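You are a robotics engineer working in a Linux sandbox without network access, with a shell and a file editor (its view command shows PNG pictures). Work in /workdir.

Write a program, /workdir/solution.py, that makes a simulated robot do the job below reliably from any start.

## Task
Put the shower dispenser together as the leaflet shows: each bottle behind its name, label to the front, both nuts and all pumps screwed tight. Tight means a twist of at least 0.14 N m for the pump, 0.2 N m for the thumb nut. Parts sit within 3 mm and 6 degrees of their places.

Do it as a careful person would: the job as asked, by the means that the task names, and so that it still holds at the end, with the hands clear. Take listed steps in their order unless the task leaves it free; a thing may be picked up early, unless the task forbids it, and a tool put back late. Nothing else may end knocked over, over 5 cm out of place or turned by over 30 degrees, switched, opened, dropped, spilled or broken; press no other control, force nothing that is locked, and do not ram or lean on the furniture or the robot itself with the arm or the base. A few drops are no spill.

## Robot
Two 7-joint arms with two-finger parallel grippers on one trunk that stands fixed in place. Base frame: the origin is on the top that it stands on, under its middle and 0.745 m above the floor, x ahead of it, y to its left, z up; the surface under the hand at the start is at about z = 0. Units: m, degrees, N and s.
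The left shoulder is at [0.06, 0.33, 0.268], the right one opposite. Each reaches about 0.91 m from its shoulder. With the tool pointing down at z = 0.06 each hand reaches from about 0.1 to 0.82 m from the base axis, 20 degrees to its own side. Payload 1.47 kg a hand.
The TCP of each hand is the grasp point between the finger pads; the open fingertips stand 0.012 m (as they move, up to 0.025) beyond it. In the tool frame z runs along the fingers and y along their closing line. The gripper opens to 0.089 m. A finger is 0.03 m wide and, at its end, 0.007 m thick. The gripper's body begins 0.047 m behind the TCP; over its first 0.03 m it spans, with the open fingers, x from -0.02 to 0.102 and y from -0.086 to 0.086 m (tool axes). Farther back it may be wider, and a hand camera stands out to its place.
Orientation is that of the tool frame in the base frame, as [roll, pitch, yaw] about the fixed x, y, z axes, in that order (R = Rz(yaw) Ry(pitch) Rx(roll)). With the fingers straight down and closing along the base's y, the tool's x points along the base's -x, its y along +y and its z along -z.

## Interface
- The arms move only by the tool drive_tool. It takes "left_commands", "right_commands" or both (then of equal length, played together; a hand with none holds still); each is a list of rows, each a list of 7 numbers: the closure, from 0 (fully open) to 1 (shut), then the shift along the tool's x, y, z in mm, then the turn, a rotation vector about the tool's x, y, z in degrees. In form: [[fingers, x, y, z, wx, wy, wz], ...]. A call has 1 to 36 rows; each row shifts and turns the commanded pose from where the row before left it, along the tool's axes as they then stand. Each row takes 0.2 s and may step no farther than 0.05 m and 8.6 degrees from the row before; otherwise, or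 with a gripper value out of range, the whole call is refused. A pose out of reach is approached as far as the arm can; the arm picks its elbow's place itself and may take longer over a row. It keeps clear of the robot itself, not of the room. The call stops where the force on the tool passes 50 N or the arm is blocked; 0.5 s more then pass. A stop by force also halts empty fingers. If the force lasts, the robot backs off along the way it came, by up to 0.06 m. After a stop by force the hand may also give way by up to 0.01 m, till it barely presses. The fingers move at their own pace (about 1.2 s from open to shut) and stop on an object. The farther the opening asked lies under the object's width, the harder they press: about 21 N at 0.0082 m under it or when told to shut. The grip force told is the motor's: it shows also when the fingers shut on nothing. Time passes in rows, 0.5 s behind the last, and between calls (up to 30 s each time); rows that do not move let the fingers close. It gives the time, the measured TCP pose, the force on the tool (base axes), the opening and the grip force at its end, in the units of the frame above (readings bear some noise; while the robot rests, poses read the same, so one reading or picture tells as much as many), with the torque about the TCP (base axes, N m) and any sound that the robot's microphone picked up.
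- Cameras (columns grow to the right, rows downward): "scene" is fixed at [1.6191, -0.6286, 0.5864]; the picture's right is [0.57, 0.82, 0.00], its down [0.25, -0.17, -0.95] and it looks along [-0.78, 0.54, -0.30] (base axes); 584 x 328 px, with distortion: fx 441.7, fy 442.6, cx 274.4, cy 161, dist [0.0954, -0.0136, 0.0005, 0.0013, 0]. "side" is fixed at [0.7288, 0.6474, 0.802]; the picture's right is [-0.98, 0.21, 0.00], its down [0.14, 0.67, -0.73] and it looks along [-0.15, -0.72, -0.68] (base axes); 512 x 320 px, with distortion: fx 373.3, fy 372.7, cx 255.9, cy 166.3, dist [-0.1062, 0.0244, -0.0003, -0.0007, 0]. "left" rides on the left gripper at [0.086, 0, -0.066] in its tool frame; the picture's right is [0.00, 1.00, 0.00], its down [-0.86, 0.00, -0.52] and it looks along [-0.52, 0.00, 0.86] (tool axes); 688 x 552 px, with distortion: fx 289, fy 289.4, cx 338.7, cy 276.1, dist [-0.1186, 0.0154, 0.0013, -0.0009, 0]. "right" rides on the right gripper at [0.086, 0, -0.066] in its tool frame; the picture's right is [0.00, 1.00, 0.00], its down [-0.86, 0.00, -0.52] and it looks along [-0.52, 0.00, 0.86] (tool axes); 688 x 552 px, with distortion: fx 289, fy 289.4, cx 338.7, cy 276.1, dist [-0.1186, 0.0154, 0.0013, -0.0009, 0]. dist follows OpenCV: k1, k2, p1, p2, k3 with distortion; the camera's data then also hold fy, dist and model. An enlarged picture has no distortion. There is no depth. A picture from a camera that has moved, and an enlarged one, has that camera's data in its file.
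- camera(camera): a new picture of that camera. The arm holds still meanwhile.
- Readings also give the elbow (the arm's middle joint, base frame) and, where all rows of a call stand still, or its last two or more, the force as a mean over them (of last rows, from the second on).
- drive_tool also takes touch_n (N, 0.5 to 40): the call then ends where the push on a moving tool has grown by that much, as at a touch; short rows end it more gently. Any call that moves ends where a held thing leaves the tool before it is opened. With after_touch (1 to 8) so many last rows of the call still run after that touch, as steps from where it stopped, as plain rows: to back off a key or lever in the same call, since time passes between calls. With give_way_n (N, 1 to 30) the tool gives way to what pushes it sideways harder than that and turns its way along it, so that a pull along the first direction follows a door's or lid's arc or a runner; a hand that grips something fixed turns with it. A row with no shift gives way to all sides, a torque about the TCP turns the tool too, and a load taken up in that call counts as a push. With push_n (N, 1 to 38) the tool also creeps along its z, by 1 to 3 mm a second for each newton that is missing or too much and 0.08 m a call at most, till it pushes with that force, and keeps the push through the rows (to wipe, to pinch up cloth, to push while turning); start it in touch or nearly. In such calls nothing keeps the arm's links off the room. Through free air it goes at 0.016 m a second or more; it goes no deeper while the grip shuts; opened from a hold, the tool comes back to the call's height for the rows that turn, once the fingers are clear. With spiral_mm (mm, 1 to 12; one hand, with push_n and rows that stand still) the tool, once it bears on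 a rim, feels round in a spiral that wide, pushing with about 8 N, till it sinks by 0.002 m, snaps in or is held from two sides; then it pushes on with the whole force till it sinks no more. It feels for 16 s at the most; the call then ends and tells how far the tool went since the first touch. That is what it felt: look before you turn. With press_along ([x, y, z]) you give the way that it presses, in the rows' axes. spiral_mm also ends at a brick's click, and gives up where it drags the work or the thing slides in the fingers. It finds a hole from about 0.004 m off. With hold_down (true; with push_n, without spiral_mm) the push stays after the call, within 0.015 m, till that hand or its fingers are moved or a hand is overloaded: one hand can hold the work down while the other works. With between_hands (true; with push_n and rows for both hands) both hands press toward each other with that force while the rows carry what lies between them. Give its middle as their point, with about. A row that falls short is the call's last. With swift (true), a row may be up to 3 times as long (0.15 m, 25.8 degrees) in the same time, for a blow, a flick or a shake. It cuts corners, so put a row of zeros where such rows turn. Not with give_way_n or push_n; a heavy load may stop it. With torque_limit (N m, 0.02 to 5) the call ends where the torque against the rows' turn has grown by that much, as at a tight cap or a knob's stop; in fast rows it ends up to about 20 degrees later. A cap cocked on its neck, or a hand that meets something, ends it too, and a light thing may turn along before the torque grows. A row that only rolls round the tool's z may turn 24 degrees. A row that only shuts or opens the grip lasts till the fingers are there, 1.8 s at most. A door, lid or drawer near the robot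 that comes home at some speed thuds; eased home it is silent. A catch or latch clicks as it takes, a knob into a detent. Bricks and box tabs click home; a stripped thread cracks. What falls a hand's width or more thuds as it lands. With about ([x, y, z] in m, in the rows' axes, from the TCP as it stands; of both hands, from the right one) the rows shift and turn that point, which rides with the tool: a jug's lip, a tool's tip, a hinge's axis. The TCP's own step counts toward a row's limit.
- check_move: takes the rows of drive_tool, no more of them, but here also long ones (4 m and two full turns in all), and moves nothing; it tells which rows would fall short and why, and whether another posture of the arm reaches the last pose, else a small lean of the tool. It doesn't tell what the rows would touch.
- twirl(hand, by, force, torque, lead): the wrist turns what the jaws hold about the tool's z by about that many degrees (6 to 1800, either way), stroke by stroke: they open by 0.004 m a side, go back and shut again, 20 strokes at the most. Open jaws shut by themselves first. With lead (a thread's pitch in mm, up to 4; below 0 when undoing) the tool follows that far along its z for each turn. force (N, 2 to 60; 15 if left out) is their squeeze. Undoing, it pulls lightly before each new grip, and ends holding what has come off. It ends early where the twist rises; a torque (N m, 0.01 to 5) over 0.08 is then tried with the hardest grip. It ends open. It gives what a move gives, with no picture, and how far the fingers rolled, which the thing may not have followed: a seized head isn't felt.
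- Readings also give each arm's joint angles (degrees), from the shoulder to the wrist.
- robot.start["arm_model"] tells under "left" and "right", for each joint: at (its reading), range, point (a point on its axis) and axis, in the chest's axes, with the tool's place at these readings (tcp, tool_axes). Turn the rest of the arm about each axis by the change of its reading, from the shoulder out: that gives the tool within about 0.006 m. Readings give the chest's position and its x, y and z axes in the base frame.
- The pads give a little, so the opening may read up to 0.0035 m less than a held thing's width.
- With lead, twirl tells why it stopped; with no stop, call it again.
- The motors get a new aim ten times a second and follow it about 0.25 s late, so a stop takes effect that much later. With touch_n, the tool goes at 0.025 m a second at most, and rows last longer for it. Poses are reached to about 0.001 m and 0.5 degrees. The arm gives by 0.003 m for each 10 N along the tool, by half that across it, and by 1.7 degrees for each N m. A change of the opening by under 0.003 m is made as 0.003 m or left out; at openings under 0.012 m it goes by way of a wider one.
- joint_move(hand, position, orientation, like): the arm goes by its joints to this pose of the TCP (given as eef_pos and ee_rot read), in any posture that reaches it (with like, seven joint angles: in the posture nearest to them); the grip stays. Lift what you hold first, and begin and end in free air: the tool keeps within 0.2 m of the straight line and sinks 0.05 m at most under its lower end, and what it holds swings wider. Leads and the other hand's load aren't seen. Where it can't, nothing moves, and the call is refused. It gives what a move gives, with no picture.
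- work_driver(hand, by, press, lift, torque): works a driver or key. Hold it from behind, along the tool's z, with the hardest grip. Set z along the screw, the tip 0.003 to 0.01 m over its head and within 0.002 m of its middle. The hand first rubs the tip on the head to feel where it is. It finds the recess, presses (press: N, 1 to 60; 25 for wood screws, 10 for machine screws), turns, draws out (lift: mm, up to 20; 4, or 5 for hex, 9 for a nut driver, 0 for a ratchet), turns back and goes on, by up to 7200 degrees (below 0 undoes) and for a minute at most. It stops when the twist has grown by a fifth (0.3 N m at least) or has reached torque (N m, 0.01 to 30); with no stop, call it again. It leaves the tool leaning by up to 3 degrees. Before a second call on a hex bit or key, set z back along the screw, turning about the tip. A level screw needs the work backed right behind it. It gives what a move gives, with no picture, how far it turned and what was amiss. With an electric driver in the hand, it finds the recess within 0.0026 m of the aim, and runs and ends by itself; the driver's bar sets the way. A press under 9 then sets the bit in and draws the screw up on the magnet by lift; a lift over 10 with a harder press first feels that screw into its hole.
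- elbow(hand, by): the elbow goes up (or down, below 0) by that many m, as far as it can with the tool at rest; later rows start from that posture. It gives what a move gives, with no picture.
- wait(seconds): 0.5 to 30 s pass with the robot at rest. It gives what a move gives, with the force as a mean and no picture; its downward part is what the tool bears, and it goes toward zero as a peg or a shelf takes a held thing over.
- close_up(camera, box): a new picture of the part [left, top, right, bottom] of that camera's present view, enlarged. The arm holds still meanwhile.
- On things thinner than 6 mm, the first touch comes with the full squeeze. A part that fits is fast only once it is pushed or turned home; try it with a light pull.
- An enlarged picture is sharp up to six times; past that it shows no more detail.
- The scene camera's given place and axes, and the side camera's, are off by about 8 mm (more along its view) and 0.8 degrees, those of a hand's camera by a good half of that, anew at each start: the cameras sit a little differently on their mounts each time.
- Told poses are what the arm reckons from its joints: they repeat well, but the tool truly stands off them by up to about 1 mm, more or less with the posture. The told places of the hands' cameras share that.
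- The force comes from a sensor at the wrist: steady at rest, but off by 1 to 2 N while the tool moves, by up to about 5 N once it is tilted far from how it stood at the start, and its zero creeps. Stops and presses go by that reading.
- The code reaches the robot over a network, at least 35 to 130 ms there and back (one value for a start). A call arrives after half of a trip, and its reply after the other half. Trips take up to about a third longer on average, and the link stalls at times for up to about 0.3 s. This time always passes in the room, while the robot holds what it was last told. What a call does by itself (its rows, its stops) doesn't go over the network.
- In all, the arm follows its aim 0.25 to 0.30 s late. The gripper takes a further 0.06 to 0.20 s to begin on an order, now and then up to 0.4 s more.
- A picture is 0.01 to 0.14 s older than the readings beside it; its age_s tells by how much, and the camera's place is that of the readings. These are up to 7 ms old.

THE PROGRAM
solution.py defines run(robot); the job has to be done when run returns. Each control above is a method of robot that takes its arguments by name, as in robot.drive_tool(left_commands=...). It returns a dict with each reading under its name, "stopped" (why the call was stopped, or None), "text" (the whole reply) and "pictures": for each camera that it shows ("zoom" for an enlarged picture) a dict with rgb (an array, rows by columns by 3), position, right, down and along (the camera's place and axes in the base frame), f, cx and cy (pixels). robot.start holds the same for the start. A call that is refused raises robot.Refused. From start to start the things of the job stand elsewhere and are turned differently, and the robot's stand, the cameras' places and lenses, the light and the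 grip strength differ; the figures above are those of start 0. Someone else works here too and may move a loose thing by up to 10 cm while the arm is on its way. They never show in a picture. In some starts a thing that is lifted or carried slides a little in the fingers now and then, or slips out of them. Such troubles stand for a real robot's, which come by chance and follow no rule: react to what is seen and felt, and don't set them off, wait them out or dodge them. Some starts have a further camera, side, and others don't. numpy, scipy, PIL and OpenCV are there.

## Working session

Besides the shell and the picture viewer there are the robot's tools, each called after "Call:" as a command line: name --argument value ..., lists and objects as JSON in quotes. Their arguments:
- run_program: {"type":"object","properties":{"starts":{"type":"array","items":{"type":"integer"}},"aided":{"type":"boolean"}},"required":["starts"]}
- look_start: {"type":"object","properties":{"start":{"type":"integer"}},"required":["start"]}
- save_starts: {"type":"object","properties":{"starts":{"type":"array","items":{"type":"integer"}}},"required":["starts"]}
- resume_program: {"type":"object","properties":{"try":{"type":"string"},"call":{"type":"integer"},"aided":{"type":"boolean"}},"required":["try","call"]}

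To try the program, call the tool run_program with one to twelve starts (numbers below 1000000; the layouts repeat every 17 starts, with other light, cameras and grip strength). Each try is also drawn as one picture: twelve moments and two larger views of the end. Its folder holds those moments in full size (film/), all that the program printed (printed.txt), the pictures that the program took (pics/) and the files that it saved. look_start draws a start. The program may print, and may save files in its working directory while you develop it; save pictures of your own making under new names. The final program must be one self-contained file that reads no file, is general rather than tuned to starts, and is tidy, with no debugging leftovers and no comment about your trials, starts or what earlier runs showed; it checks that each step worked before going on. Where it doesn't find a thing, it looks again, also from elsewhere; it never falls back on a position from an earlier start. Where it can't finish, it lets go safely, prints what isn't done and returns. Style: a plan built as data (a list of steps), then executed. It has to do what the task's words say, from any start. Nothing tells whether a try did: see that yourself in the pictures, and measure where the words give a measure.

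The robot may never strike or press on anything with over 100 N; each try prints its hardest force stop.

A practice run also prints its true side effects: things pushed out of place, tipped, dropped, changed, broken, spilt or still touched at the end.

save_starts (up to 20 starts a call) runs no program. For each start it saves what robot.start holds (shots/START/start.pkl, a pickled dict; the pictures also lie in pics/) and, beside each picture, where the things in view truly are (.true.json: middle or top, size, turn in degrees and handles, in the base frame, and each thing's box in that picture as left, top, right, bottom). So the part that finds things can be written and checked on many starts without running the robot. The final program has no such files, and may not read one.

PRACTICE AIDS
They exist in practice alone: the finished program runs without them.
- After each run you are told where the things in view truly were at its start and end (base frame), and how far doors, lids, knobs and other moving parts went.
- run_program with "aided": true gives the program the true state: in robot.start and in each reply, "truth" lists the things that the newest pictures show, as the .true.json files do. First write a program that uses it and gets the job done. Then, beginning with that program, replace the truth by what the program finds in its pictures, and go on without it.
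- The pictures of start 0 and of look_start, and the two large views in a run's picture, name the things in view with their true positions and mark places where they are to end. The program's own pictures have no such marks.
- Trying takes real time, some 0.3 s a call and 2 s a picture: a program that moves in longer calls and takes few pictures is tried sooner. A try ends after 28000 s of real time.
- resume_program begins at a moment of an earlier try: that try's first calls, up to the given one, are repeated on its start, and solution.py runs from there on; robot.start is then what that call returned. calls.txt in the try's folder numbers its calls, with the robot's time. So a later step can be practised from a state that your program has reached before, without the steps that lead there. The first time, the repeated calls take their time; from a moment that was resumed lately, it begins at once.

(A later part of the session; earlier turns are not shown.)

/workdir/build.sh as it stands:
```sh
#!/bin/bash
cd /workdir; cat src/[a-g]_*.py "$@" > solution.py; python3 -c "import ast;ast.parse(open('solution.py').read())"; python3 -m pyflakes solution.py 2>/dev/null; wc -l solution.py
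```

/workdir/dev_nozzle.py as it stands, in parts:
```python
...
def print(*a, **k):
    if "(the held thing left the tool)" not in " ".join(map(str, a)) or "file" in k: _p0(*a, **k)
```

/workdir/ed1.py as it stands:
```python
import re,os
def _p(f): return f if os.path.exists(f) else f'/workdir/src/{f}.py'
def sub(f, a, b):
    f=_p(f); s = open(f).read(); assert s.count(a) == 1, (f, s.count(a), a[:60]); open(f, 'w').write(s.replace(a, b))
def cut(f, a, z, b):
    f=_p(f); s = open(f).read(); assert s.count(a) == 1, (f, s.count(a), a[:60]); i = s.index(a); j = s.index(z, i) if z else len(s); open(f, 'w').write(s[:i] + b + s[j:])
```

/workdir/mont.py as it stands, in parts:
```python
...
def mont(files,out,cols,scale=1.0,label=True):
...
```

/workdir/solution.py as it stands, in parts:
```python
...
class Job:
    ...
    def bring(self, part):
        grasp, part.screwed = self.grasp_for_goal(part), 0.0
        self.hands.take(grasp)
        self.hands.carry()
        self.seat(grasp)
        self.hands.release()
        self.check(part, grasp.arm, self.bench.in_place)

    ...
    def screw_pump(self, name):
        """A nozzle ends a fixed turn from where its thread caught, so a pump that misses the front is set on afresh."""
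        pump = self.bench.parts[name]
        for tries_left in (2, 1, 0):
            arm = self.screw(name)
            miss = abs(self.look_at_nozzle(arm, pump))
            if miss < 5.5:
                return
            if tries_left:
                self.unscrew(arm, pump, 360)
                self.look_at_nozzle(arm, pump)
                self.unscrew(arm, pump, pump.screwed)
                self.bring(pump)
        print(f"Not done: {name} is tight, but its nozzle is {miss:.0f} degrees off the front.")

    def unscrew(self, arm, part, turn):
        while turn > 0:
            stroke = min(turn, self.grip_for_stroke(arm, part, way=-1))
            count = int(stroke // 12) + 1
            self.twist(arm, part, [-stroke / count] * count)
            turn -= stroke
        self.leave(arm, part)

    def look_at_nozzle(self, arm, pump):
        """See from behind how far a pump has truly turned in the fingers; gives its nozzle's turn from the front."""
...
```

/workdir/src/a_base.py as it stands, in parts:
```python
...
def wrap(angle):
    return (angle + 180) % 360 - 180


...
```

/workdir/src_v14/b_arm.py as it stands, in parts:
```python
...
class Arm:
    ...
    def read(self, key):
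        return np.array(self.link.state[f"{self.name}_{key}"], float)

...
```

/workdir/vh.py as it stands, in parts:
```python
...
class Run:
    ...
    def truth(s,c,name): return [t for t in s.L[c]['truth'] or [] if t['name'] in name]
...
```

Call:
run_program --starts '[166,161,47,11,6,48]' --aided true

```text
start 166: the program ran to its end; ended at 1080 s after 556 calls; force stops 0; side effects: none; picture: runs/065_start166/film.png
truly, at the start (base frame, m): shampoo bottle middle [0.56, -0.288, 0.075], turned 96.0 degrees; shower gel bottle middle [0.47, -0.23, 0.075], turned 82.0 degrees; hand soap bottle middle [0.645, -0.315, 0.075], turned -92.0 degrees; locking bar middle [0.655, -0.03, 0.024], turned 90.0 degrees; pump middle [0.635, 0.247, 0.091], turned -180.0 degrees; pump middle [0.56, 0.247, 0.091], turned -180.0 degrees; pump middle [0.485, 0.247, 0.091], turned -180.0 degrees; thumb nut middle [0.658, 0.16, 0.017], turned 86.0 degrees; thumb nut middle [0.57, 0.16, 0.017], turned 90.0 degrees; shower dispenser leaflet middle [0.238, 0.081, 0.133], turned 83.0 degrees; dispenser holder middle [0.515, -0.03, 0.077], turned 90.0 degrees; beige work board middle [0.56, -0.03, 0.061], turned 90.0 degrees
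truly, at the end (base frame, m): shampoo bottle middle [0.515, -0.1, 0.087], turned 88.0 degrees; shower gel bottle middle [0.515, -0.03, 0.087], turned 88.0 degrees; hand soap bottle middle [0.515, 0.04, 0.087], turned 88.0 degrees; locking bar middle [0.516, -0.03, 0.129], turned 90.0 degrees; pump middle [0.522, 0.04, 0.11], turned 86.0 degrees; pump middle [0.522, -0.03, 0.11], turned 90.0 degrees; pump middle [0.522, -0.1, 0.11], turned 91.0 degrees; thumb nut middle [0.658, 0.16, 0.017], turned 86.0 degrees; thumb nut middle [0.57, 0.16, 0.017], turned 90.0 degrees; shower dispenser leaflet middle [0.238, 0.081, 0.133], turned 83.0 degrees
[76] stand the shower gel bottle behind its name: the right hand did not arrive (stopped in row 6 (right hand): the held thing left the tool; the commanded pose is now the measured one)
[191] 1 719 seen -24 true -24
[204] 1 358 seen -39 true -39
[273] 1 732 seen 0 true 1
[328] 2 729 seen 18 true 18
[341] 2 355 seen 17 true 17
[409] 2 732 seen 0 true 0
[465] 3 731 seen -6 true -7
[483] 3 357 seen -20 true -21
[554] 3 738 seen -3 true -4
[556] The dispenser is put together.
[556] real time 1485 cpu 58 turned [718, 719, 724]

start 161: the program ran to its end; ended at 1091 s after 534 calls; force stops 0; side effects: none; picture: runs/065_start161/film.png
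truly, at the start (base frame, m): shampoo bottle middle [0.56, -0.288, 0.075], turned 96.0 degrees; shower gel bottle middle [0.47, -0.23, 0.075], turned 82.0 degrees; hand soap bottle middle [0.655, -0.363, 0.075], turned -168.0 degrees; locking bar middle [0.655, -0.03, 0.024], turned 90.0 degrees; pump middle [0.635, 0.247, 0.091], turned -180.0 degrees; pump middle [0.56, 0.247, 0.091], turned -180.0 degrees; pump middle [0.485, 0.247, 0.091], turned -180.0 degrees; thumb nut middle [0.65, 0.16, 0.017], turned 90.0 degrees; thumb nut middle [0.57, 0.16, 0.017], turned 90.0 degrees; shower dispenser leaflet middle [0.218, 0.013, 0.133], turned 94.0 degrees; red t-shirt middle [0.54, 0.786, 0.028], its own corners (two of the hem, then the upper outer ends) [[0.603, 0.768, 0.002], [0.574, 0.855, 0.002], [0.544, 0.882, 0.001], [0.584, 0.704, 0.001]], the middle of its top edge [0.44, 0.807, 0.002], 20% lying open; dispenser holder middle [0.515, -0.03, 0.077], turned 90.0 degrees; beige work board middle [0.56, -0.03, 0.061], turned 90.0 degrees
truly, at the end (base frame, m): shampoo bottle middle [0.515, -0.1, 0.087], turned 88.0 degrees; shower gel bottle middle [0.515, -0.03, 0.087], turned 88.0 degrees; hand soap bottle middle [0.515, 0.04, 0.087], turned 88.0 degrees; locking bar middle [0.516, -0.031, 0.129], turned 90.0 degrees; pump middle [0.523, 0.04, 0.11], turned 90.0 degrees; pump middle [0.522, -0.03, 0.11], turned 88.0 degrees; pump middle [0.522, -0.1, 0.11], turned 87.0 degrees; thumb nut middle [0.65, 0.16, 0.017], turned 90.0 degrees; thumb nut middle [0.57, 0.16, 0.017], turned 90.0 degrees; shower dispenser leaflet middle [0.218, 0.013, 0.133], turned 94.0 degrees
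[0] find the holder: the holder is not in sight
[181] 1 718 seen -24 true -24
[194] 1 358 seen -25 true -25
[261] 1 719 seen -3 true -3
[314] 2 718 seen 15 true 15
[327] 2 357 seen 15 true 15
[393] 2 719 seen -2 true -2
[446] 3 719 seen -8 true -9
[464] 3 357 seen -8 true -10
[532] 3 719 seen 0 true 0
[534] The dispenser is put together.
[534] real time 1432 cpu 52 turned [721, 720, 718]

start 47: the program ran to its end; ended at 1047 s after 523 calls; force stops 0; side effects: none; picture: runs/065_start47/film.png
truly, at the start (base frame, m): shampoo bottle middle [0.56, -0.288, 0.075], turned 96.0 degrees; shower gel bottle middle [0.47, -0.23, 0.075], turned 82.0 degrees; hand soap bottle middle [0.645, -0.315, 0.075], turned -92.0 degrees; locking bar middle [0.655, -0.03, 0.024], turned 90.0 degrees; pump middle [0.635, 0.247, 0.091], turned -180.0 degrees; pump middle [0.56, 0.247, 0.091], turned -180.0 degrees; pump middle [0.485, 0.247, 0.091], turned -180.0 degrees; thumb nut middle [0.658, 0.16, 0.017], turned 86.0 degrees; thumb nut middle [0.57, 0.16, 0.017], turned 90.0 degrees; dispenser holder middle [0.515, -0.03, 0.077], turned 90.0 degrees; shower dispenser leaflet middle [0.238, 0.081, 0.133], turned 83.0 degrees; beige work board middle [0.56, -0.03, 0.061], turned 90.0 degrees
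truly, at the end (base frame, m): shampoo bottle middle [0.515, -0.1, 0.087], turned 88.0 degrees; shower gel bottle middle [0.515, -0.03, 0.087], turned 88.0 degrees; hand soap bottle middle [0.515, 0.04, 0.087], turned 88.0 degrees; locking bar middle [0.516, -0.03, 0.129], turned 90.0 degrees; pump middle [0.522, 0.04, 0.11], turned 92.0 degrees; pump middle [0.522, -0.03, 0.11], turned 89.0 degrees; pump middle [0.522, -0.1, 0.11], turned 89.0 degrees; thumb nut middle [0.658, 0.16, 0.017], turned 86.0 degrees; thumb nut middle [0.57, 0.16, 0.017], turned 90.0 degrees; shower dispenser leaflet middle [0.238, 0.081, 0.133], turned 83.0 degrees
[169] 1 718 seen -25 true -25
[182] 1 358 seen -25 true -25
[249] 1 719 seen -2 true -1
[302] 2 720 seen 14 true 14
[315] 2 358 seen 14 true 13
[381] 2 718 seen -1 true -1
[435] 3 720 seen -10 true -10
[453] 3 359 seen -10 true -11
[521] 3 720 seen 2 true 2
[523] The dispenser is put together.
[523] real time 1429 cpu 54 turned [719, 718, 715]

start 11: the program ran to its end; ended at 1107 s after 542 calls; force stops 0; side effects: none; picture: runs/065_start11/film.png
truly, at the start (base frame, m): shampoo bottle middle [0.542, -0.249, 0.075], turned 98.0 degrees; shower gel bottle middle [0.47, -0.18, 0.075], turned 82.0 degrees; hand soap bottle middle [0.666, -0.307, 0.075], turned 111.0 degrees; locking bar middle [0.655, 0.02, 0.024], turned 90.0 degrees; pump middle [0.635, 0.297, 0.091], turned -180.0 degrees; pump middle [0.56, 0.297, 0.091], turned -180.0 degrees; pump middle [0.485, 0.297, 0.091], turned -180.0 degrees; thumb nut middle [0.65, 0.21, 0.017], turned 90.0 degrees; thumb nut middle [0.57, 0.21, 0.017], turned 90.0 degrees; shower dispenser leaflet middle [0.259, 0.072, 0.133], turned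 99.0 degrees; dispenser holder middle [0.515, 0.02, 0.077], turned 90.0 degrees; beige work board middle [0.56, 0.02, 0.061], turned 90.0 degrees
truly, at the end (base frame, m): shampoo bottle middle [0.515, -0.05, 0.087], turned 88.0 degrees; shower gel bottle middle [0.515, 0.02, 0.087], turned 88.0 degrees; hand soap bottle middle [0.515, 0.09, 0.087], turned 89.0 degrees; locking bar middle [0.516, 0.019, 0.129], turned 90.0 degrees; pump middle [0.522, 0.089, 0.11], turned 84.0 degrees; pump middle [0.522, 0.02, 0.11], turned 92.0 degrees; pump middle [0.522, -0.05, 0.11], turned 91.0 degrees; thumb nut middle [0.65, 0.21, 0.017], turned 90.0 degrees; thumb nut middle [0.57, 0.21, 0.017], turned 90.0 degrees; shower dispenser leaflet middle [0.259, 0.072, 0.133], turned 99.0 degrees
[109] lay the locking bar over the necks: the right hand did not arrive (stopped in row 4 (right hand): the held thing left the tool; the commanded pose is now the measured one)
[191] 1 719 seen -22 true -24
[209] 1 356 seen -23 true -24
[280] 1 720 seen -7 true -7
[293] 1 360 seen -8 true -8
[355] 1 717 seen 1 true 1
[408] 2 718 seen 15 true 15
[421] 2 357 seen 13 true 13
[483] 2 721 seen 3 true 2
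[540] 3 725 seen -4 true -6
[542] The dispenser is put together.
[542] real time 1489 cpu 57 turned [717, 714, 714]

start 6: the program ran to its end; ended at 1144 s after 560 calls; force stops 0; side effects: none; picture: runs/065_start6/film.png
truly, at the start (base frame, m): shampoo bottle middle [0.263, -0.175, 0.075], turned 51.0 degrees; shower gel bottle middle [0.221, -0.064, 0.075], turned 56.0 degrees; hand soap bottle middle [0.286, -0.28, 0.075], turned 49.0 degrees; locking bar middle [0.513, -0.06, 0.024], turned 45.0 degrees; pump middle [0.695, 0.15, 0.091], turned 135.0 degrees; pump middle [0.642, 0.203, 0.091], turned 135.0 degrees; pump middle [0.588, 0.256, 0.091], turned 135.0 degrees; thumb nut middle [0.644, 0.093, 0.017], turned 11.0 degrees; thumb nut middle [0.587, 0.134, 0.017], turned 45.0 degrees; shower dispenser leaflet middle [0.269, 0.297, 0.133], turned 67.0 degrees; dispenser holder middle [0.414, 0.039, 0.077], turned 45.0 degrees; beige work board middle [0.445, 0.007, 0.061], turned 45.0 degrees
truly, at the end (base frame, m): shampoo bottle middle [0.364, -0.011, 0.087], turned 43.0 degrees; shower gel bottle middle [0.414, 0.039, 0.087], turned 43.0 degrees; hand soap bottle middle [0.464, 0.088, 0.087], turned 43.0 degrees; locking bar middle [0.414, 0.039, 0.129], turned 45.0 degrees; pump middle [0.469, 0.083, 0.11], turned 45.0 degrees; pump middle [0.419, 0.033, 0.11], turned 42.0 degrees; pump middle [0.369, -0.016, 0.11], turned 44.0 degrees; thumb nut middle [0.644, 0.093, 0.017], turned 11.0 degrees; thumb nut middle [0.587, 0.134, 0.017], turned 45.0 degrees; shower dispenser leaflet middle [0.269, 0.297, 0.133], turned 67.0 degrees
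[175] 1 717 seen -24 true -23
[193] 1 358 seen -25 true -23
[265] 1 718 seen 0 true -1
[322] 2 717 seen 15 true 14
[340] 2 358 seen 15 true 14
[412] 2 719 seen -4 true -3
[468] 3 719 seen -10 true -10
[486] 3 359 seen -11 true -10
[558] 3 718 seen -1 true 0
[560] The dispenser is put together.
[560] real time 1546 cpu 56 turned [719, 724, 721]

start 48: the program ran to its end; ended at 877 s after 449 calls; force stops 0; side effects: none; picture: runs/065_start48/film.png
truly, at the start (base frame, m): shampoo bottle middle [0.56, -0.288, 0.075], turned 96.0 degrees; shower gel bottle middle [0.47, -0.23, 0.075], turned 82.0 degrees; hand soap bottle middle [0.65, -0.346, 0.075], turned 94.0 degrees; locking bar middle [0.655, -0.03, 0.024], turned 90.0 degrees; pump middle [0.635, 0.247, 0.091], turned -180.0 degrees; pump middle [0.56, 0.247, 0.091], turned -180.0 degrees; pump middle [0.485, 0.247, 0.091], turned -180.0 degrees; thumb nut middle [0.65, 0.16, 0.017], turned 90.0 degrees; thumb nut middle [0.569, 0.142, 0.017], turned 69.0 degrees; shower dispenser leaflet middle [0.226, 0.042, 0.133], turned 95.0 degrees; dispenser holder middle [0.515, -0.03, 0.077], turned 90.0 degrees; beige work board middle [0.56, -0.03, 0.061], turned 90.0 degrees
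truly, at the end (base frame, m): shampoo bottle middle [0.515, -0.1, 0.087], turned 88.0 degrees; shower gel bottle middle [0.515, -0.03, 0.087], turned 88.0 degrees; hand soap bottle middle [0.515, 0.04, 0.087], turned 88.0 degrees; locking bar middle [0.515, -0.03, 0.129], turned 90.0 degrees; pump middle [0.522, 0.04, 0.11], turned 87.0 degrees; pump middle [0.522, -0.03, 0.11], turned 88.0 degrees; pump middle [0.522, -0.1, 0.11], turned 90.0 degrees; thumb nut middle [0.65, 0.16, 0.017], turned 90.0 degrees; thumb nut middle [0.569, 0.142, 0.017], turned 69.0 degrees; shower dispenser leaflet middle [0.226, 0.042, 0.133], turned 95.0 degrees
[171] 1 718 seen -22 true -22
[184] 1 358 seen -36 true -37
[253] 1 733 seen 0 true 0
[309] 2 736 seen 12 true 12
[322] 2 363 seen 6 true 6
[392] 2 735 seen -3 true -2
[447] 3 730 seen -2 true -3
[449] The dispenser is put together.
[449] real time 1209 cpu 53 turned [718, 720, 715]
```

```bash
cd /workdir; ls runs/061_start160; cat runs/061_start160/printed.txt | head; ls runs/061_start160/*.txt runs/061_start160/*.json 2>/dev/null; cat t125.py | head -40
```

```text
calls.txt
film
film.png
pics
printed.txt
solution.py
The dispenser is put together.
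runs/061_start160/calls.txt
runs/061_start160/printed.txt
from vh import *
def final_truth(R,c,p,B):
    ts=[true_frame(t) for t in R.truth(c,('pump',))]
    return min(ts,key=lambda f:norm((f-p.frame)[:3,3])) if ts else B.holder.frame
out=[]
for d in sorted(sum([glob.glob(f'runs/{r}_*') for r in ('046','037','042','048','052')],[])):
    R=Run(os.path.basename(d)); line=[]; c=R.tagged('check<screw')[-1]; ks=[k for k in R.L if k>c][:4]
    for name in PUMPS:
        row=[]
        for k in ks:
            B=R.bench(k); p=B.parts[name]; v=R.view(k)
            if apply(inverse(B.holder.frame),v.frame[:3,3])[0]>-0.03: continue
            T=final_truth(R,k,p,B); e=lambda: wrap(heading(p.frame)-heading(T))
            B.follow_holder([v]); B.recheck(p,[v],(0.003,0.003,0.001,0,0,0))
            turn_to_nozzle(p,[v],45); e2=e(); B.recheck(p,[v],(0.001,0.001,0.0003,0,0,8)); e3=e()
            row+=[e2,e3]; out.append([e2,e3])
        line.append(''.join(f'{x:4.0f}' for x in row))
    print(R.name[1:3],R.name[9:].rjust(3),' |'.join(line))
out=np.array(out); print(out.mean(0),out.std(0),np.abs(out).max(0))
```

```bash
cd /workdir && cat > t127.py <<'EOF'
from vh import *
out=[]
for d in sorted(glob.glob('runs/0[3-6]*_start*')):
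    if d[5:8] in ('064','065') or not os.path.exists(d+'/truth.jsonl'): continue
    try:
        R=Run(os.path.basename(d))
        if 'put together' not in open(d+'/printed.txt').read(): continue
        ks=[k for k in R.L][-5:]
        best=None
        for k in ks:
            ts=R.truth(k,('pump',)); h=R.truth(k,('dispenser holder',))
            if len(ts)==3 and h and all(abs(t['centre'][2]-0.11)<0.002 for t in ts): best=[round(wrap(t['yaw']-h[0]['yaw'])) for t in ts]
        if best: out+=best; print(d[5:],best,end='; ')
    except Exception as e: pass
out=np.array(out); print(); print(len(out), np.unique(out,return_counts=True))
EOF
python3 t127.py
```

```text
032_start0 [3, 0, -1]; 032_start3 [2, -2, -1]; 032_start7 [0, 0, -1]; 046_start108 [0, 1, 0]; 046_start109 [3, 2, 2]; 046_start110 [1, 1, 1]; 046_start111 [1, 2, 0]; 046_start112 [-4, 1, 2]; 046_start113 [0, 1, 2]; 046_start60 [2, 1, 2]; 
30 (array([-4, -2, -1,  0,  1,  2,  3]), array([1, 1, 3, 7, 8, 8, 2]))
```

```bash
cd /workdir && python3 - <<'EOF'
from ed1 import *
sub('g_job','''            if miss < 5.5:
                return
            if tries_left:
                self.unscrew(arm, pump, 360)
                self.look_at_nozzle(arm, pump)
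                self.unscrew(arm, pump, pump.screwed)
                self.bring(pump)
        print(f"Not done: {name} is tight, but its nozzle is {miss:.0f} degrees off the front.")
''','''            if miss < 4.5 or not tries_left:
                break
            self.unscrew(arm, pump, 360)
            self.look_at_nozzle(arm, pump)
            self.unscrew(arm, pump, pump.screwed)
            self.bring(pump)
        if miss > 6:
            print(f"Not done: {name} is tight, but its nozzle is {miss:.0f} degrees off the front.")
''')
EOF
./build.sh; awk 'length>120' solution.py; md5sum solution.py; cp solution.py final_v15.py; rm -rf src_v15; cp -r src src_v15; python3 - <<'EOF'
import ast,re
s=open('/workdir/solution.py').read(); t=ast.parse(s)
names=[n.name for n in ast.walk(t) if isinstance(n,(ast.FunctionDef,ast.ClassDef))]+[x.id for n in t.body if isinstance(n,ast.Assign) for tg in n.targets for x in ast.walk(tg) if isinstance(x,ast.Name)]
print([n for n in names if len(re.findall(r'\b'+n+r'\b',s))<2])
EOF
```

```text
2134 solution.py
8f5526985b48ee7c1cfe28f585e5b8ce  solution.py
[]
```

Call:
run_program --starts '[168,169,170,171,172,173,174,175]'

```text
start 168: the program ran to its end; ended at 847 s after 417 calls; force stops 0; side effects: none; picture: runs/066_start168/film.png
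truly, at the start (base frame, m): shampoo bottle middle [0.671, -0.161, 0.075], turned 141.0 degrees; shower gel bottle middle [0.566, -0.184, 0.075], turned 127.0 degrees; hand soap bottle middle [0.775, -0.138, 0.075], turned 139.0 degrees; locking bar middle [0.555, 0.089, 0.024], turned 135.0 degrees; pump middle [0.345, 0.27, 0.091], turned -135.0 degrees; pump middle [0.292, 0.217, 0.091], turned -135.0 degrees; pump middle [0.239, 0.164, 0.091], turned -135.0 degrees; thumb nut middle [0.429, 0.225, 0.017], turned 180.0 degrees; thumb nut middle [0.361, 0.163, 0.017], turned 135.0 degrees; beige work board middle [0.488, 0.021, 0.061], turned 135.0 degrees; dispenser holder middle [0.456, -0.011, 0.077], turned 135.0 degrees
truly, at the end (base frame, m): shampoo bottle middle [0.506, -0.06, 0.087], turned 133.0 degrees; shower gel bottle middle [0.456, -0.01, 0.087], turned 133.0 degrees; hand soap bottle middle [0.407, 0.039, 0.087], turned 133.0 degrees; locking bar middle [0.457, -0.01, 0.129], turned 135.0 degrees; pump middle [0.412, 0.045, 0.11], turned 136.0 degrees; pump middle [0.461, -0.005, 0.11], turned 136.0 degrees; pump middle [0.511, -0.055, 0.11], turned 136.0 degrees; thumb nut middle [0.542, -0.097, 0.14], turned 123.0 degrees; thumb nut middle [0.37, 0.076, 0.14], turned 90.0 degrees; shower dispenser leaflet middle [0.271, -0.186, 0.076], turned 135.0 degrees
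The dispenser is put together.

start 169: the program ran to its end; ended at 886 s after 416 calls; force stops 0; side effects: none; picture: runs/066_start169/film.png
truly, at the start (base frame, m): shampoo bottle middle [0.56, -0.338, 0.075], turned 96.0 degrees; shower gel bottle middle [0.47, -0.28, 0.075], turned 82.0 degrees; hand soap bottle middle [0.647, -0.358, 0.075], turned 171.0 degrees; locking bar middle [0.655, -0.08, 0.024], turned 90.0 degrees; pump middle [0.635, 0.197, 0.091], turned -180.0 degrees; pump middle [0.56, 0.197, 0.091], turned -180.0 degrees; pump middle [0.485, 0.197, 0.091], turned -180.0 degrees; thumb nut middle [0.642, 0.092, 0.017], turned -142.0 degrees; thumb nut middle [0.572, 0.091, 0.017], turned 90.0 degrees; shower dispenser leaflet middle [0.229, -0.043, 0.133], turned 86.0 degrees; dispenser holder middle [0.515, -0.08, 0.077], turned 90.0 degrees; beige work board middle [0.56, -0.08, 0.061], turned 90.0 degrees
truly, at the end (base frame, m): shampoo bottle middle [0.515, -0.15, 0.087], turned 88.0 degrees; shower gel bottle middle [0.515, -0.08, 0.087], turned 88.0 degrees; hand soap bottle middle [0.515, -0.01, 0.087], turned 88.0 degrees; locking bar middle [0.514, -0.079, 0.129], turned 90.0 degrees; pump middle [0.522, -0.01, 0.11], turned 91.0 degrees; pump middle [0.522, -0.08, 0.11], turned 90.0 degrees; pump middle [0.522, -0.15, 0.11], turned 91.0 degrees; thumb nut middle [0.515, 0.042, 0.14], turned -151.0 degrees; thumb nut middle [0.515, -0.202, 0.14], turned 93.0 degrees
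The dispenser is put together.

start 170: the program ran to its end; ended at 912 s after 458 calls; force stops 0; side effects: none; picture: runs/066_start170/film.png
truly, at the start (base frame, m): shampoo bottle middle [0.56, -0.288, 0.075], turned 96.0 degrees; shower gel bottle middle [0.47, -0.23, 0.075], turned 82.0 degrees; hand soap bottle middle [0.642, -0.324, 0.075], turned 167.0 degrees; locking bar middle [0.655, -0.03, 0.024], turned 90.0 degrees; pump middle [0.635, 0.247, 0.091], turned -180.0 degrees; pump middle [0.56, 0.247, 0.091], turned -180.0 degrees; pump middle [0.485, 0.247, 0.091], turned -180.0 degrees; thumb nut middle [0.65, 0.16, 0.017], turned 90.0 degrees; thumb nut middle [0.57, 0.16, 0.017], turned 90.0 degrees; red t-shirt middle [0.54, 0.786, 0.028], its own corners (two of the hem, then the upper outer ends) [[0.603, 0.768, 0.002], [0.574, 0.855, 0.002], [0.544, 0.882, 0.001], [0.584, 0.704, 0.001]], the middle of its top edge [0.44, 0.807, 0.002], 20% lying open; shower dispenser leaflet middle [0.235, 0.001, 0.133], turned 105.0 degrees; dispenser holder middle [0.515, -0.03, 0.077], turned 90.0 degrees; beige work board middle [0.56, -0.03, 0.061], turned 90.0 degrees
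truly, at the end (base frame, m): shampoo bottle middle [0.515, -0.1, 0.087], turned 88.0 degrees; shower gel bottle middle [0.515, -0.03, 0.087], turned 88.0 degrees; hand soap bottle middle [0.515, 0.04, 0.087], turned 88.0 degrees; locking bar middle [0.514, -0.029, 0.129], turned 90.0 degrees; pump middle [0.522, 0.04, 0.11], turned 92.0 degrees; pump middle [0.522, -0.03, 0.11], turned 90.0 degrees; pump middle [0.522, -0.1, 0.11], turned 90.0 degrees; thumb nut middle [0.514, -0.152, 0.14], turned -5.0 degrees; thumb nut middle [0.515, 0.092, 0.14], turned 111.0 degrees
find the holder: the holder is not in sight
lay the locking bar over the necks: the right hand did not arrive (stopped in row 4 (right hand): the held thing left the tool; the commanded pose is now the measured one)
The dispenser is put together.

start 171: the program ran to its end; ended at 863 s after 406 calls; force stops 0; side effects: none; picture: runs/066_start171/film.png
truly, at the start (base frame, m): shampoo bottle middle [0.56, -0.188, 0.075], turned 96.0 degrees; shower gel bottle middle [0.47, -0.13, 0.075], turned 82.0 degrees; hand soap bottle middle [0.65, -0.246, 0.075], turned 94.0 degrees; locking bar middle [0.655, 0.07, 0.024], turned 90.0 degrees; pump middle [0.635, 0.347, 0.091], turned -180.0 degrees; pump middle [0.56, 0.347, 0.091], turned -180.0 degrees; pump middle [0.485, 0.347, 0.091], turned -180.0 degrees; thumb nut middle [0.631, 0.269, 0.017], turned -164.0 degrees; thumb nut middle [0.553, 0.275, 0.017], turned -91.0 degrees; shower dispenser leaflet middle [0.271, 0.178, 0.133], turned 98.0 degrees; dispenser holder middle [0.515, 0.07, 0.077], turned 90.0 degrees; beige work board middle [0.56, 0.07, 0.061], turned 90.0 degrees
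truly, at the end (base frame, m): shampoo bottle middle [0.515, 0.0, 0.087], turned 88.0 degrees; shower gel bottle middle [0.515, 0.07, 0.087], turned 88.0 degrees; hand soap bottle middle [0.515, 0.14, 0.087], turned 88.0 degrees; locking bar middle [0.516, 0.07, 0.129], turned 90.0 degrees; pump middle [0.522, 0.14, 0.11], turned 90.0 degrees; pump middle [0.522, 0.07, 0.11], turned 93.0 degrees; pump middle [0.522, 0.0, 0.11], turned 91.0 degrees; thumb nut middle [0.515, -0.052, 0.14], turned -137.0 degrees; thumb nut middle [0.515, 0.192, 0.14], turned -49.0 degrees; shower dispenser leaflet middle [0.271, 0.178, 0.133], turned 98.0 degrees
The dispenser is put together.

start 172: the program ran to its end; ended at 848 s after 409 calls; force stops 0; side effects: none; picture: runs/066_start172/film.png
truly, at the start (base frame, m): shampoo bottle middle [0.576, -0.176, 0.075], turned 31.0 degrees; shower gel bottle middle [0.47, -0.13, 0.075], turned 82.0 degrees; hand soap bottle middle [0.666, -0.239, 0.075], turned -76.0 degrees; locking bar middle [0.655, 0.07, 0.024], turned 90.0 degrees; pump middle [0.635, 0.347, 0.091], turned -180.0 degrees; pump middle [0.56, 0.347, 0.091], turned -180.0 degrees; pump middle [0.485, 0.347, 0.091], turned -180.0 degrees; thumb nut middle [0.65, 0.26, 0.017], turned 90.0 degrees; thumb nut middle [0.578, 0.267, 0.017], turned 37.0 degrees; shower dispenser leaflet middle [0.233, 0.099, 0.133], turned 89.0 degrees; dispenser holder middle [0.515, 0.07, 0.077], turned 90.0 degrees; beige work board middle [0.56, 0.07, 0.061], turned 90.0 degrees
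truly, at the end (base frame, m): shampoo bottle middle [0.515, 0.0, 0.087], turned 88.0 degrees; shower gel bottle middle [0.516, 0.07, 0.087], turned 88.0 degrees; hand soap bottle middle [0.516, 0.14, 0.087], turned 88.0 degrees; locking bar middle [0.516, 0.07, 0.129], turned 90.0 degrees; pump middle [0.523, 0.14, 0.11], turned 92.0 degrees; pump middle [0.523, 0.07, 0.11], turned 91.0 degrees; pump middle [0.523, 0.0, 0.11], turned 92.0 degrees; thumb nut middle [0.516, -0.052, 0.14], turned 74.0 degrees; thumb nut middle [0.516, 0.192, 0.14], turned 97.0 degrees; shower dispenser leaflet middle [0.233, 0.099, 0.133], turned 89.0 degrees
The dispenser is put together.

start 173: the program ran to its end; ended at 852 s after 423 calls; force stops 0; side effects: none; picture: runs/066_start173/film.png
truly, at the start (base frame, m): shampoo bottle middle [0.56, -0.288, 0.075], turned 96.0 degrees; shower gel bottle middle [0.483, -0.245, 0.075], turned -31.0 degrees; hand soap bottle middle [0.637, -0.327, 0.075], turned -9.0 degrees; locking bar middle [0.655, -0.03, 0.024], turned 90.0 degrees; pump middle [0.635, 0.247, 0.091], turned -180.0 degrees; pump middle [0.56, 0.247, 0.091], turned -180.0 degrees; pump middle [0.485, 0.247, 0.091], turned -180.0 degrees; thumb nut middle [0.618, 0.149, 0.017], turned -155.0 degrees; thumb nut middle [0.57, 0.16, 0.017], turned 90.0 degrees; dispenser holder middle [0.515, -0.03, 0.077], turned 90.0 degrees; shower dispenser leaflet middle [0.22, -0.015, 0.133], turned 84.0 degrees; beige work board middle [0.56, -0.03, 0.061], turned 90.0 degrees
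truly, at the end (base frame, m): shampoo bottle middle [0.515, -0.099, 0.087], turned 88.0 degrees; shower gel bottle middle [0.515, -0.029, 0.087], turned 88.0 degrees; hand soap bottle middle [0.515, 0.041, 0.087], turned 88.0 degrees; locking bar middle [0.515, -0.029, 0.129], turned 90.0 degrees; pump middle [0.522, 0.041, 0.11], turned 93.0 degrees; pump middle [0.522, -0.03, 0.11], turned 89.0 degrees; pump middle [0.522, -0.099, 0.11], turned 91.0 degrees; thumb nut middle [0.515, -0.151, 0.14], turned 121.0 degrees; thumb nut middle [0.515, 0.093, 0.14], turned 106.0 degrees
The dispenser is put together.

start 174: the program ran to its end; ended at 903 s after 462 calls; force stops 0; side effects: none; picture: runs/066_start174/film.png
truly, at the start (base frame, m): shampoo bottle middle [0.56, -0.288, 0.075], turned 96.0 degrees; shower gel bottle middle [0.47, -0.23, 0.075], turned 82.0 degrees; hand soap bottle middle [0.65, -0.346, 0.075], turned 94.0 degrees; locking bar middle [0.655, -0.03, 0.024], turned 90.0 degrees; pump middle [0.635, 0.247, 0.091], turned -180.0 degrees; pump middle [0.56, 0.247, 0.091], turned -180.0 degrees; pump middle [0.485, 0.247, 0.091], turned -180.0 degrees; thumb nut middle [0.662, 0.148, 0.017], turned -32.0 degrees; thumb nut middle [0.57, 0.16, 0.017], turned 90.0 degrees; shower dispenser leaflet middle [0.223, 0.019, 0.133], turned 86.0 degrees; dispenser holder middle [0.515, -0.03, 0.077], turned 90.0 degrees; beige work board middle [0.56, -0.03, 0.061], turned 90.0 degrees
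truly, at the end (base frame, m): shampoo bottle middle [0.515, -0.1, 0.087], turned 88.0 degrees; shower gel bottle middle [0.515, -0.03, 0.087], turned 88.0 degrees; hand soap bottle middle [0.515, 0.04, 0.087], turned 88.0 degrees; locking bar middle [0.514, -0.029, 0.129], turned 90.0 degrees; pump middle [0.522, 0.04, 0.11], turned 92.0 degrees; pump middle [0.522, -0.03, 0.11], turned 91.0 degrees; pump middle [0.522, -0.1, 0.11], turned 90.0 degrees; thumb nut middle [0.515, -0.152, 0.14], turned -56.0 degrees; thumb nut middle [0.515, 0.092, 0.14], turned 141.0 degrees; shower dispenser leaflet middle [0.223, 0.019, 0.133], turned 86.0 degrees
set thumb nut 1 on its thread: the left hand did not arrive (stopped in row 13 (left hand): the held thing left the tool; the commanded pose is now the measured one)
The dispenser is put together.

start 175: the program ran to its end; ended at 1166 s after 581 calls; force stops 0; side effects: none; picture: runs/066_start175/film.png
truly, at the start (base frame, m): shampoo bottle middle [0.574, -0.177, 0.075], turned 158.0 degrees; shower gel bottle middle [0.47, -0.13, 0.075], turned 82.0 degrees; hand soap bottle middle [0.658, -0.232, 0.075], turned 104.0 degrees; locking bar middle [0.655, 0.07, 0.024], turned 90.0 degrees; pump middle [0.635, 0.347, 0.091], turned -180.0 degrees; pump middle [0.56, 0.347, 0.091], turned -180.0 degrees; pump middle [0.485, 0.347, 0.091], turned -180.0 degrees; thumb nut middle [0.65, 0.26, 0.017], turned 90.0 degrees; thumb nut middle [0.57, 0.26, 0.017], turned 90.0 degrees; shower dispenser leaflet middle [0.261, 0.136, 0.133], turned 94.0 degrees; dispenser holder middle [0.515, 0.07, 0.077], turned 90.0 degrees; beige work board middle [0.56, 0.07, 0.061], turned 90.0 degrees
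truly, at the end (base frame, m): shampoo bottle middle [0.516, 0.0, 0.087], turned 88.0 degrees; shower gel bottle middle [0.516, 0.07, 0.087], turned 88.0 degrees; hand soap bottle middle [0.516, 0.14, 0.087], turned 88.0 degrees; locking bar middle [0.516, 0.071, 0.129], turned 90.0 degrees; pump middle [0.523, 0.14, 0.11], turned 87.0 degrees; pump middle [0.523, 0.07, 0.11], turned 92.0 degrees; pump middle [0.523, 0.0, 0.11], turned 92.0 degrees; thumb nut middle [0.516, 0.192, 0.14], turned 104.0 degrees; thumb nut middle [0.516, -0.052, 0.14], turned -87.0 degrees; shower dispenser leaflet middle [0.261, 0.136, 0.133], turned 94.0 degrees
The dispenser is put together.
```

```bash
cd /workdir; head -5 runs/066_start175/calls.txt | cut -c1-300; awk 'NR>270' runs/066_start175/calls.txt | grep -n -i "spiral\|torque_limit.: 0.1[,}]\|torque_limit=0.1\b" | cut -c1-200 | head -30; sed -n '300,330p' runs/066_start175/calls.txt | cut -c1-220
```

```text
1 1.6 s drive_tool
2 5.4 s joint_move
3 6.4 s drive_tool
4 7.5 s joint_move
5 7.6 s camera
300 623.1 s drive_tool
301 626.7 s drive_tool
302 628.1 s drive_tool
303 630.7 s drive_tool
304 634.1 s drive_tool
305 634.1 s camera
306 635.2 s drive_tool
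307 637.0 s drive_tool
308 640.0 s drive_tool
309 640.0 s camera
310 641.6 s drive_tool
311 643.6 s drive_tool
312 644.8 s drive_tool
313 646.0 s drive_tool
314 646.0 s camera
315 647.3 s drive_tool
316 647.4 s camera
317 648.6 s drive_tool
318 651.2 s drive_tool
319 652.6 s drive_tool
320 656.5 s drive_tool
321 657.7 s drive_tool
322 661.7 s drive_tool
323 664.3 s drive_tool
324 665.5 s drive_tool
325 668.9 s drive_tool
326 669.8 s drive_tool
327 673.8 s drive_tool
328 676.4 s drive_tool
329 677.8 s drive_tool
330 680.7 s drive_tool
```

View /workdir/runs/066_start175/film.png

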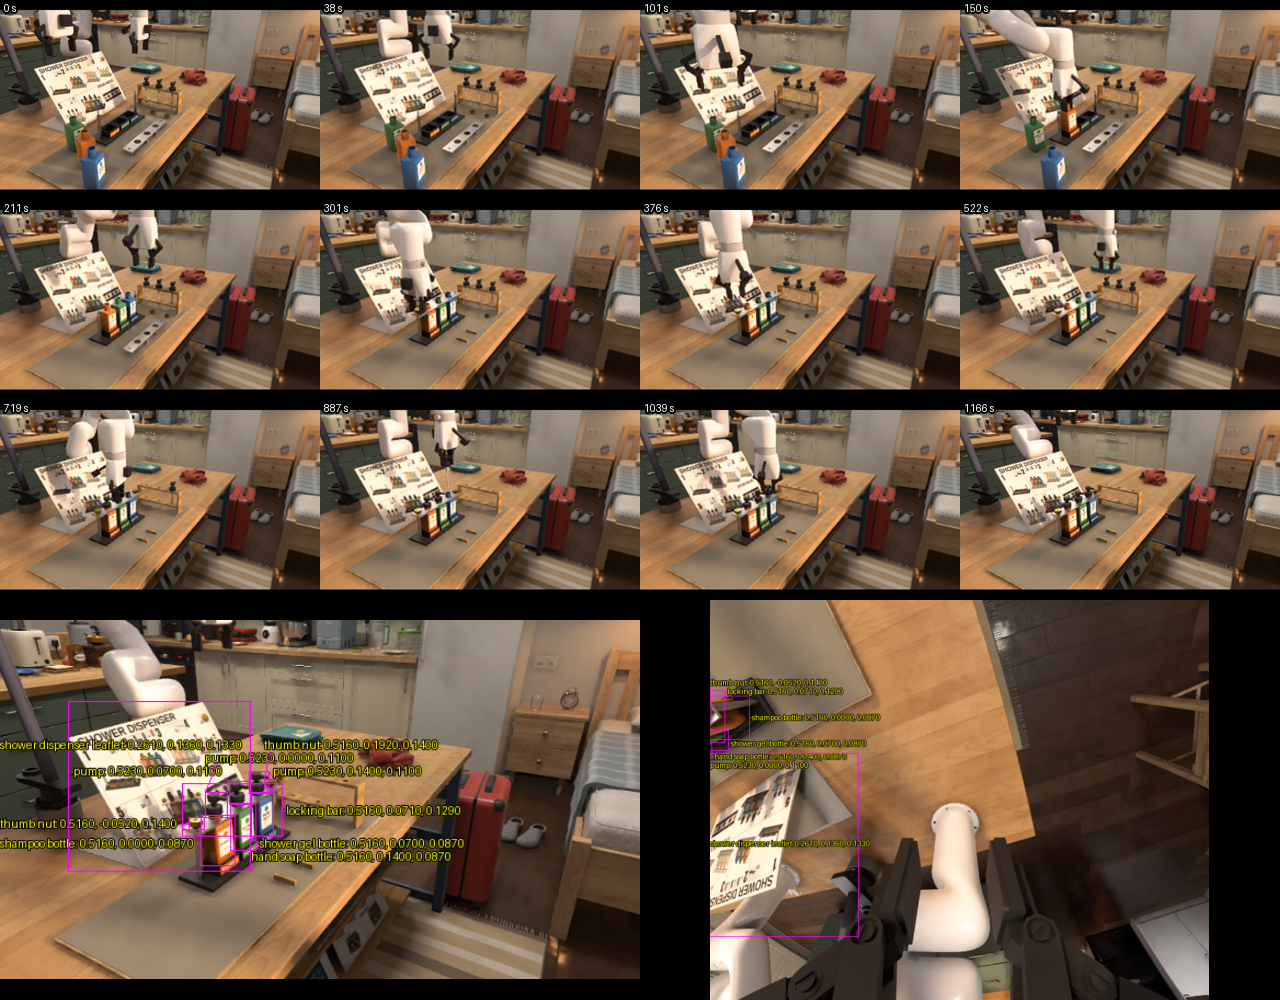

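```bash
cd /workdir && ls runs/066_start175/pics | grep png | tr '\n' ' '; cat mont.py; grep camera runs/066_start175/calls.txt | awk '$1>280{printf "%s@%s ",$1,$2}'
```

```text
000_left.png 000_right.png 000_scene.png 000_side.png 006_right.png 010_right.png 013_right.png 017_right.png 023_left.png 027_left.png 030_left.png 034_left.png 038_left.png 042_left.png 045_left.png 049_left.png 056_right.png 059_right.png 063_right.png 067_right.png 073_right.png 076_right.png 083_right.png 089_right.png 091_right.png 098_right.png 104_right.png 109_right.png 116_right.png 122_right.png 129_left.png 136_left.png 141_left.png 147_left.png 155_left.png 160_left.png 162_left.png 211_left.png 216_left.png 222_left.png 228_left.png 230_left.png 281_left.png 286_left.png 292_left.png 296_left.png 301_left.png 303_left.png 335_left.png 338_left.png 342_left.png 348_left.png 352_left.png 357_left.png 360_left.png 391_left.png 393_left.png 407_left.png 421_left.png 429_left.png 433_left.png 439_left.png 441_left.png 472_left.png 474_left.png 478_left.png 485_left.png 489_left.png 494_left.png 496_left.png 527_left.png 529_left.png 548_left.png 567_left.png 575_left.png 579_left.png 584_left.png 586_left.png 616_left.png 618_left.png 620_left.png 623_left.png 626_left.png 630_left.png 634_left.png import sys,cv2,numpy as np
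def mont(files,out,cols,scale=1.0,label=True):
    ims=[cv2.imread(f) if isinstance(f,str) else f for f in files]
    ims=[cv2.resize(i,None,fx=scale,fy=scale,interpolation=cv2.INTER_AREA if scale<1 else cv2.INTER_CUBIC) for i in ims]
    h=max(i.shape[0] for i in ims);w=max(i.shape[1] for i in ims)
    rows=(len(ims)+cols-1)//cols
    M=np.zeros((rows*h,cols*w,3),np.uint8)
    for k,i in enumerate(ims):
        i=i.copy()
        if label and isinstance(files[k],str): cv2.putText(i,files[k][-34:],(3,12),0,0.4,(0,255,255),1)
        M[k//cols*h:k//cols*h+i.shape[0],k%cols*w:k%cols*w+i.shape[1]]=i
    cv2.imwrite(out,M)
if __name__=='__main__':
    mont(sys.argv[4:],sys.argv[1],int(sys.argv[2]),float(sys.argv[3]))
293@610.7 295@614.0 299@622.1 305@634.1 309@640.0 314@646.0 316@647.4 346@712.0 348@715.3 361@742.5 374@768.2 382@787.1 386@793.0 391@798.9 393@800.2 423@863.8 425@867.1 429@875.3 435@887.3 439@893.2 444@899.2 446@900.5 476@965.0 478@968.3 496@1007.3 514@1044.0 522@1063.2 526@1069.0 531@1074.9 533@1076.2 562@1139.1 564@1142.4 566@1144.3 569@1148.0 572@1151.8 575@1155.6 579@1160.9 
```

```bash
cd /workdir && python3 - <<'EOF'
import cv2
from mont import mont
ims=[]
for k in (338,360,393,474,496,529,618):
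    i=cv2.imread(f'runs/066_start175/pics/{k}_left.png')[60:360,190:490].copy(); cv2.putText(i,str(k),(3,14),0,0.5,(0,255,255),1); ims.append(i)
ims.append(cv2.imread('runs/066_start175/pics/634_left.png')[60:360,190:490].copy())
mont(ims,'v/n175.png',4,1.1)
EOF
```

```text
(no output)
```

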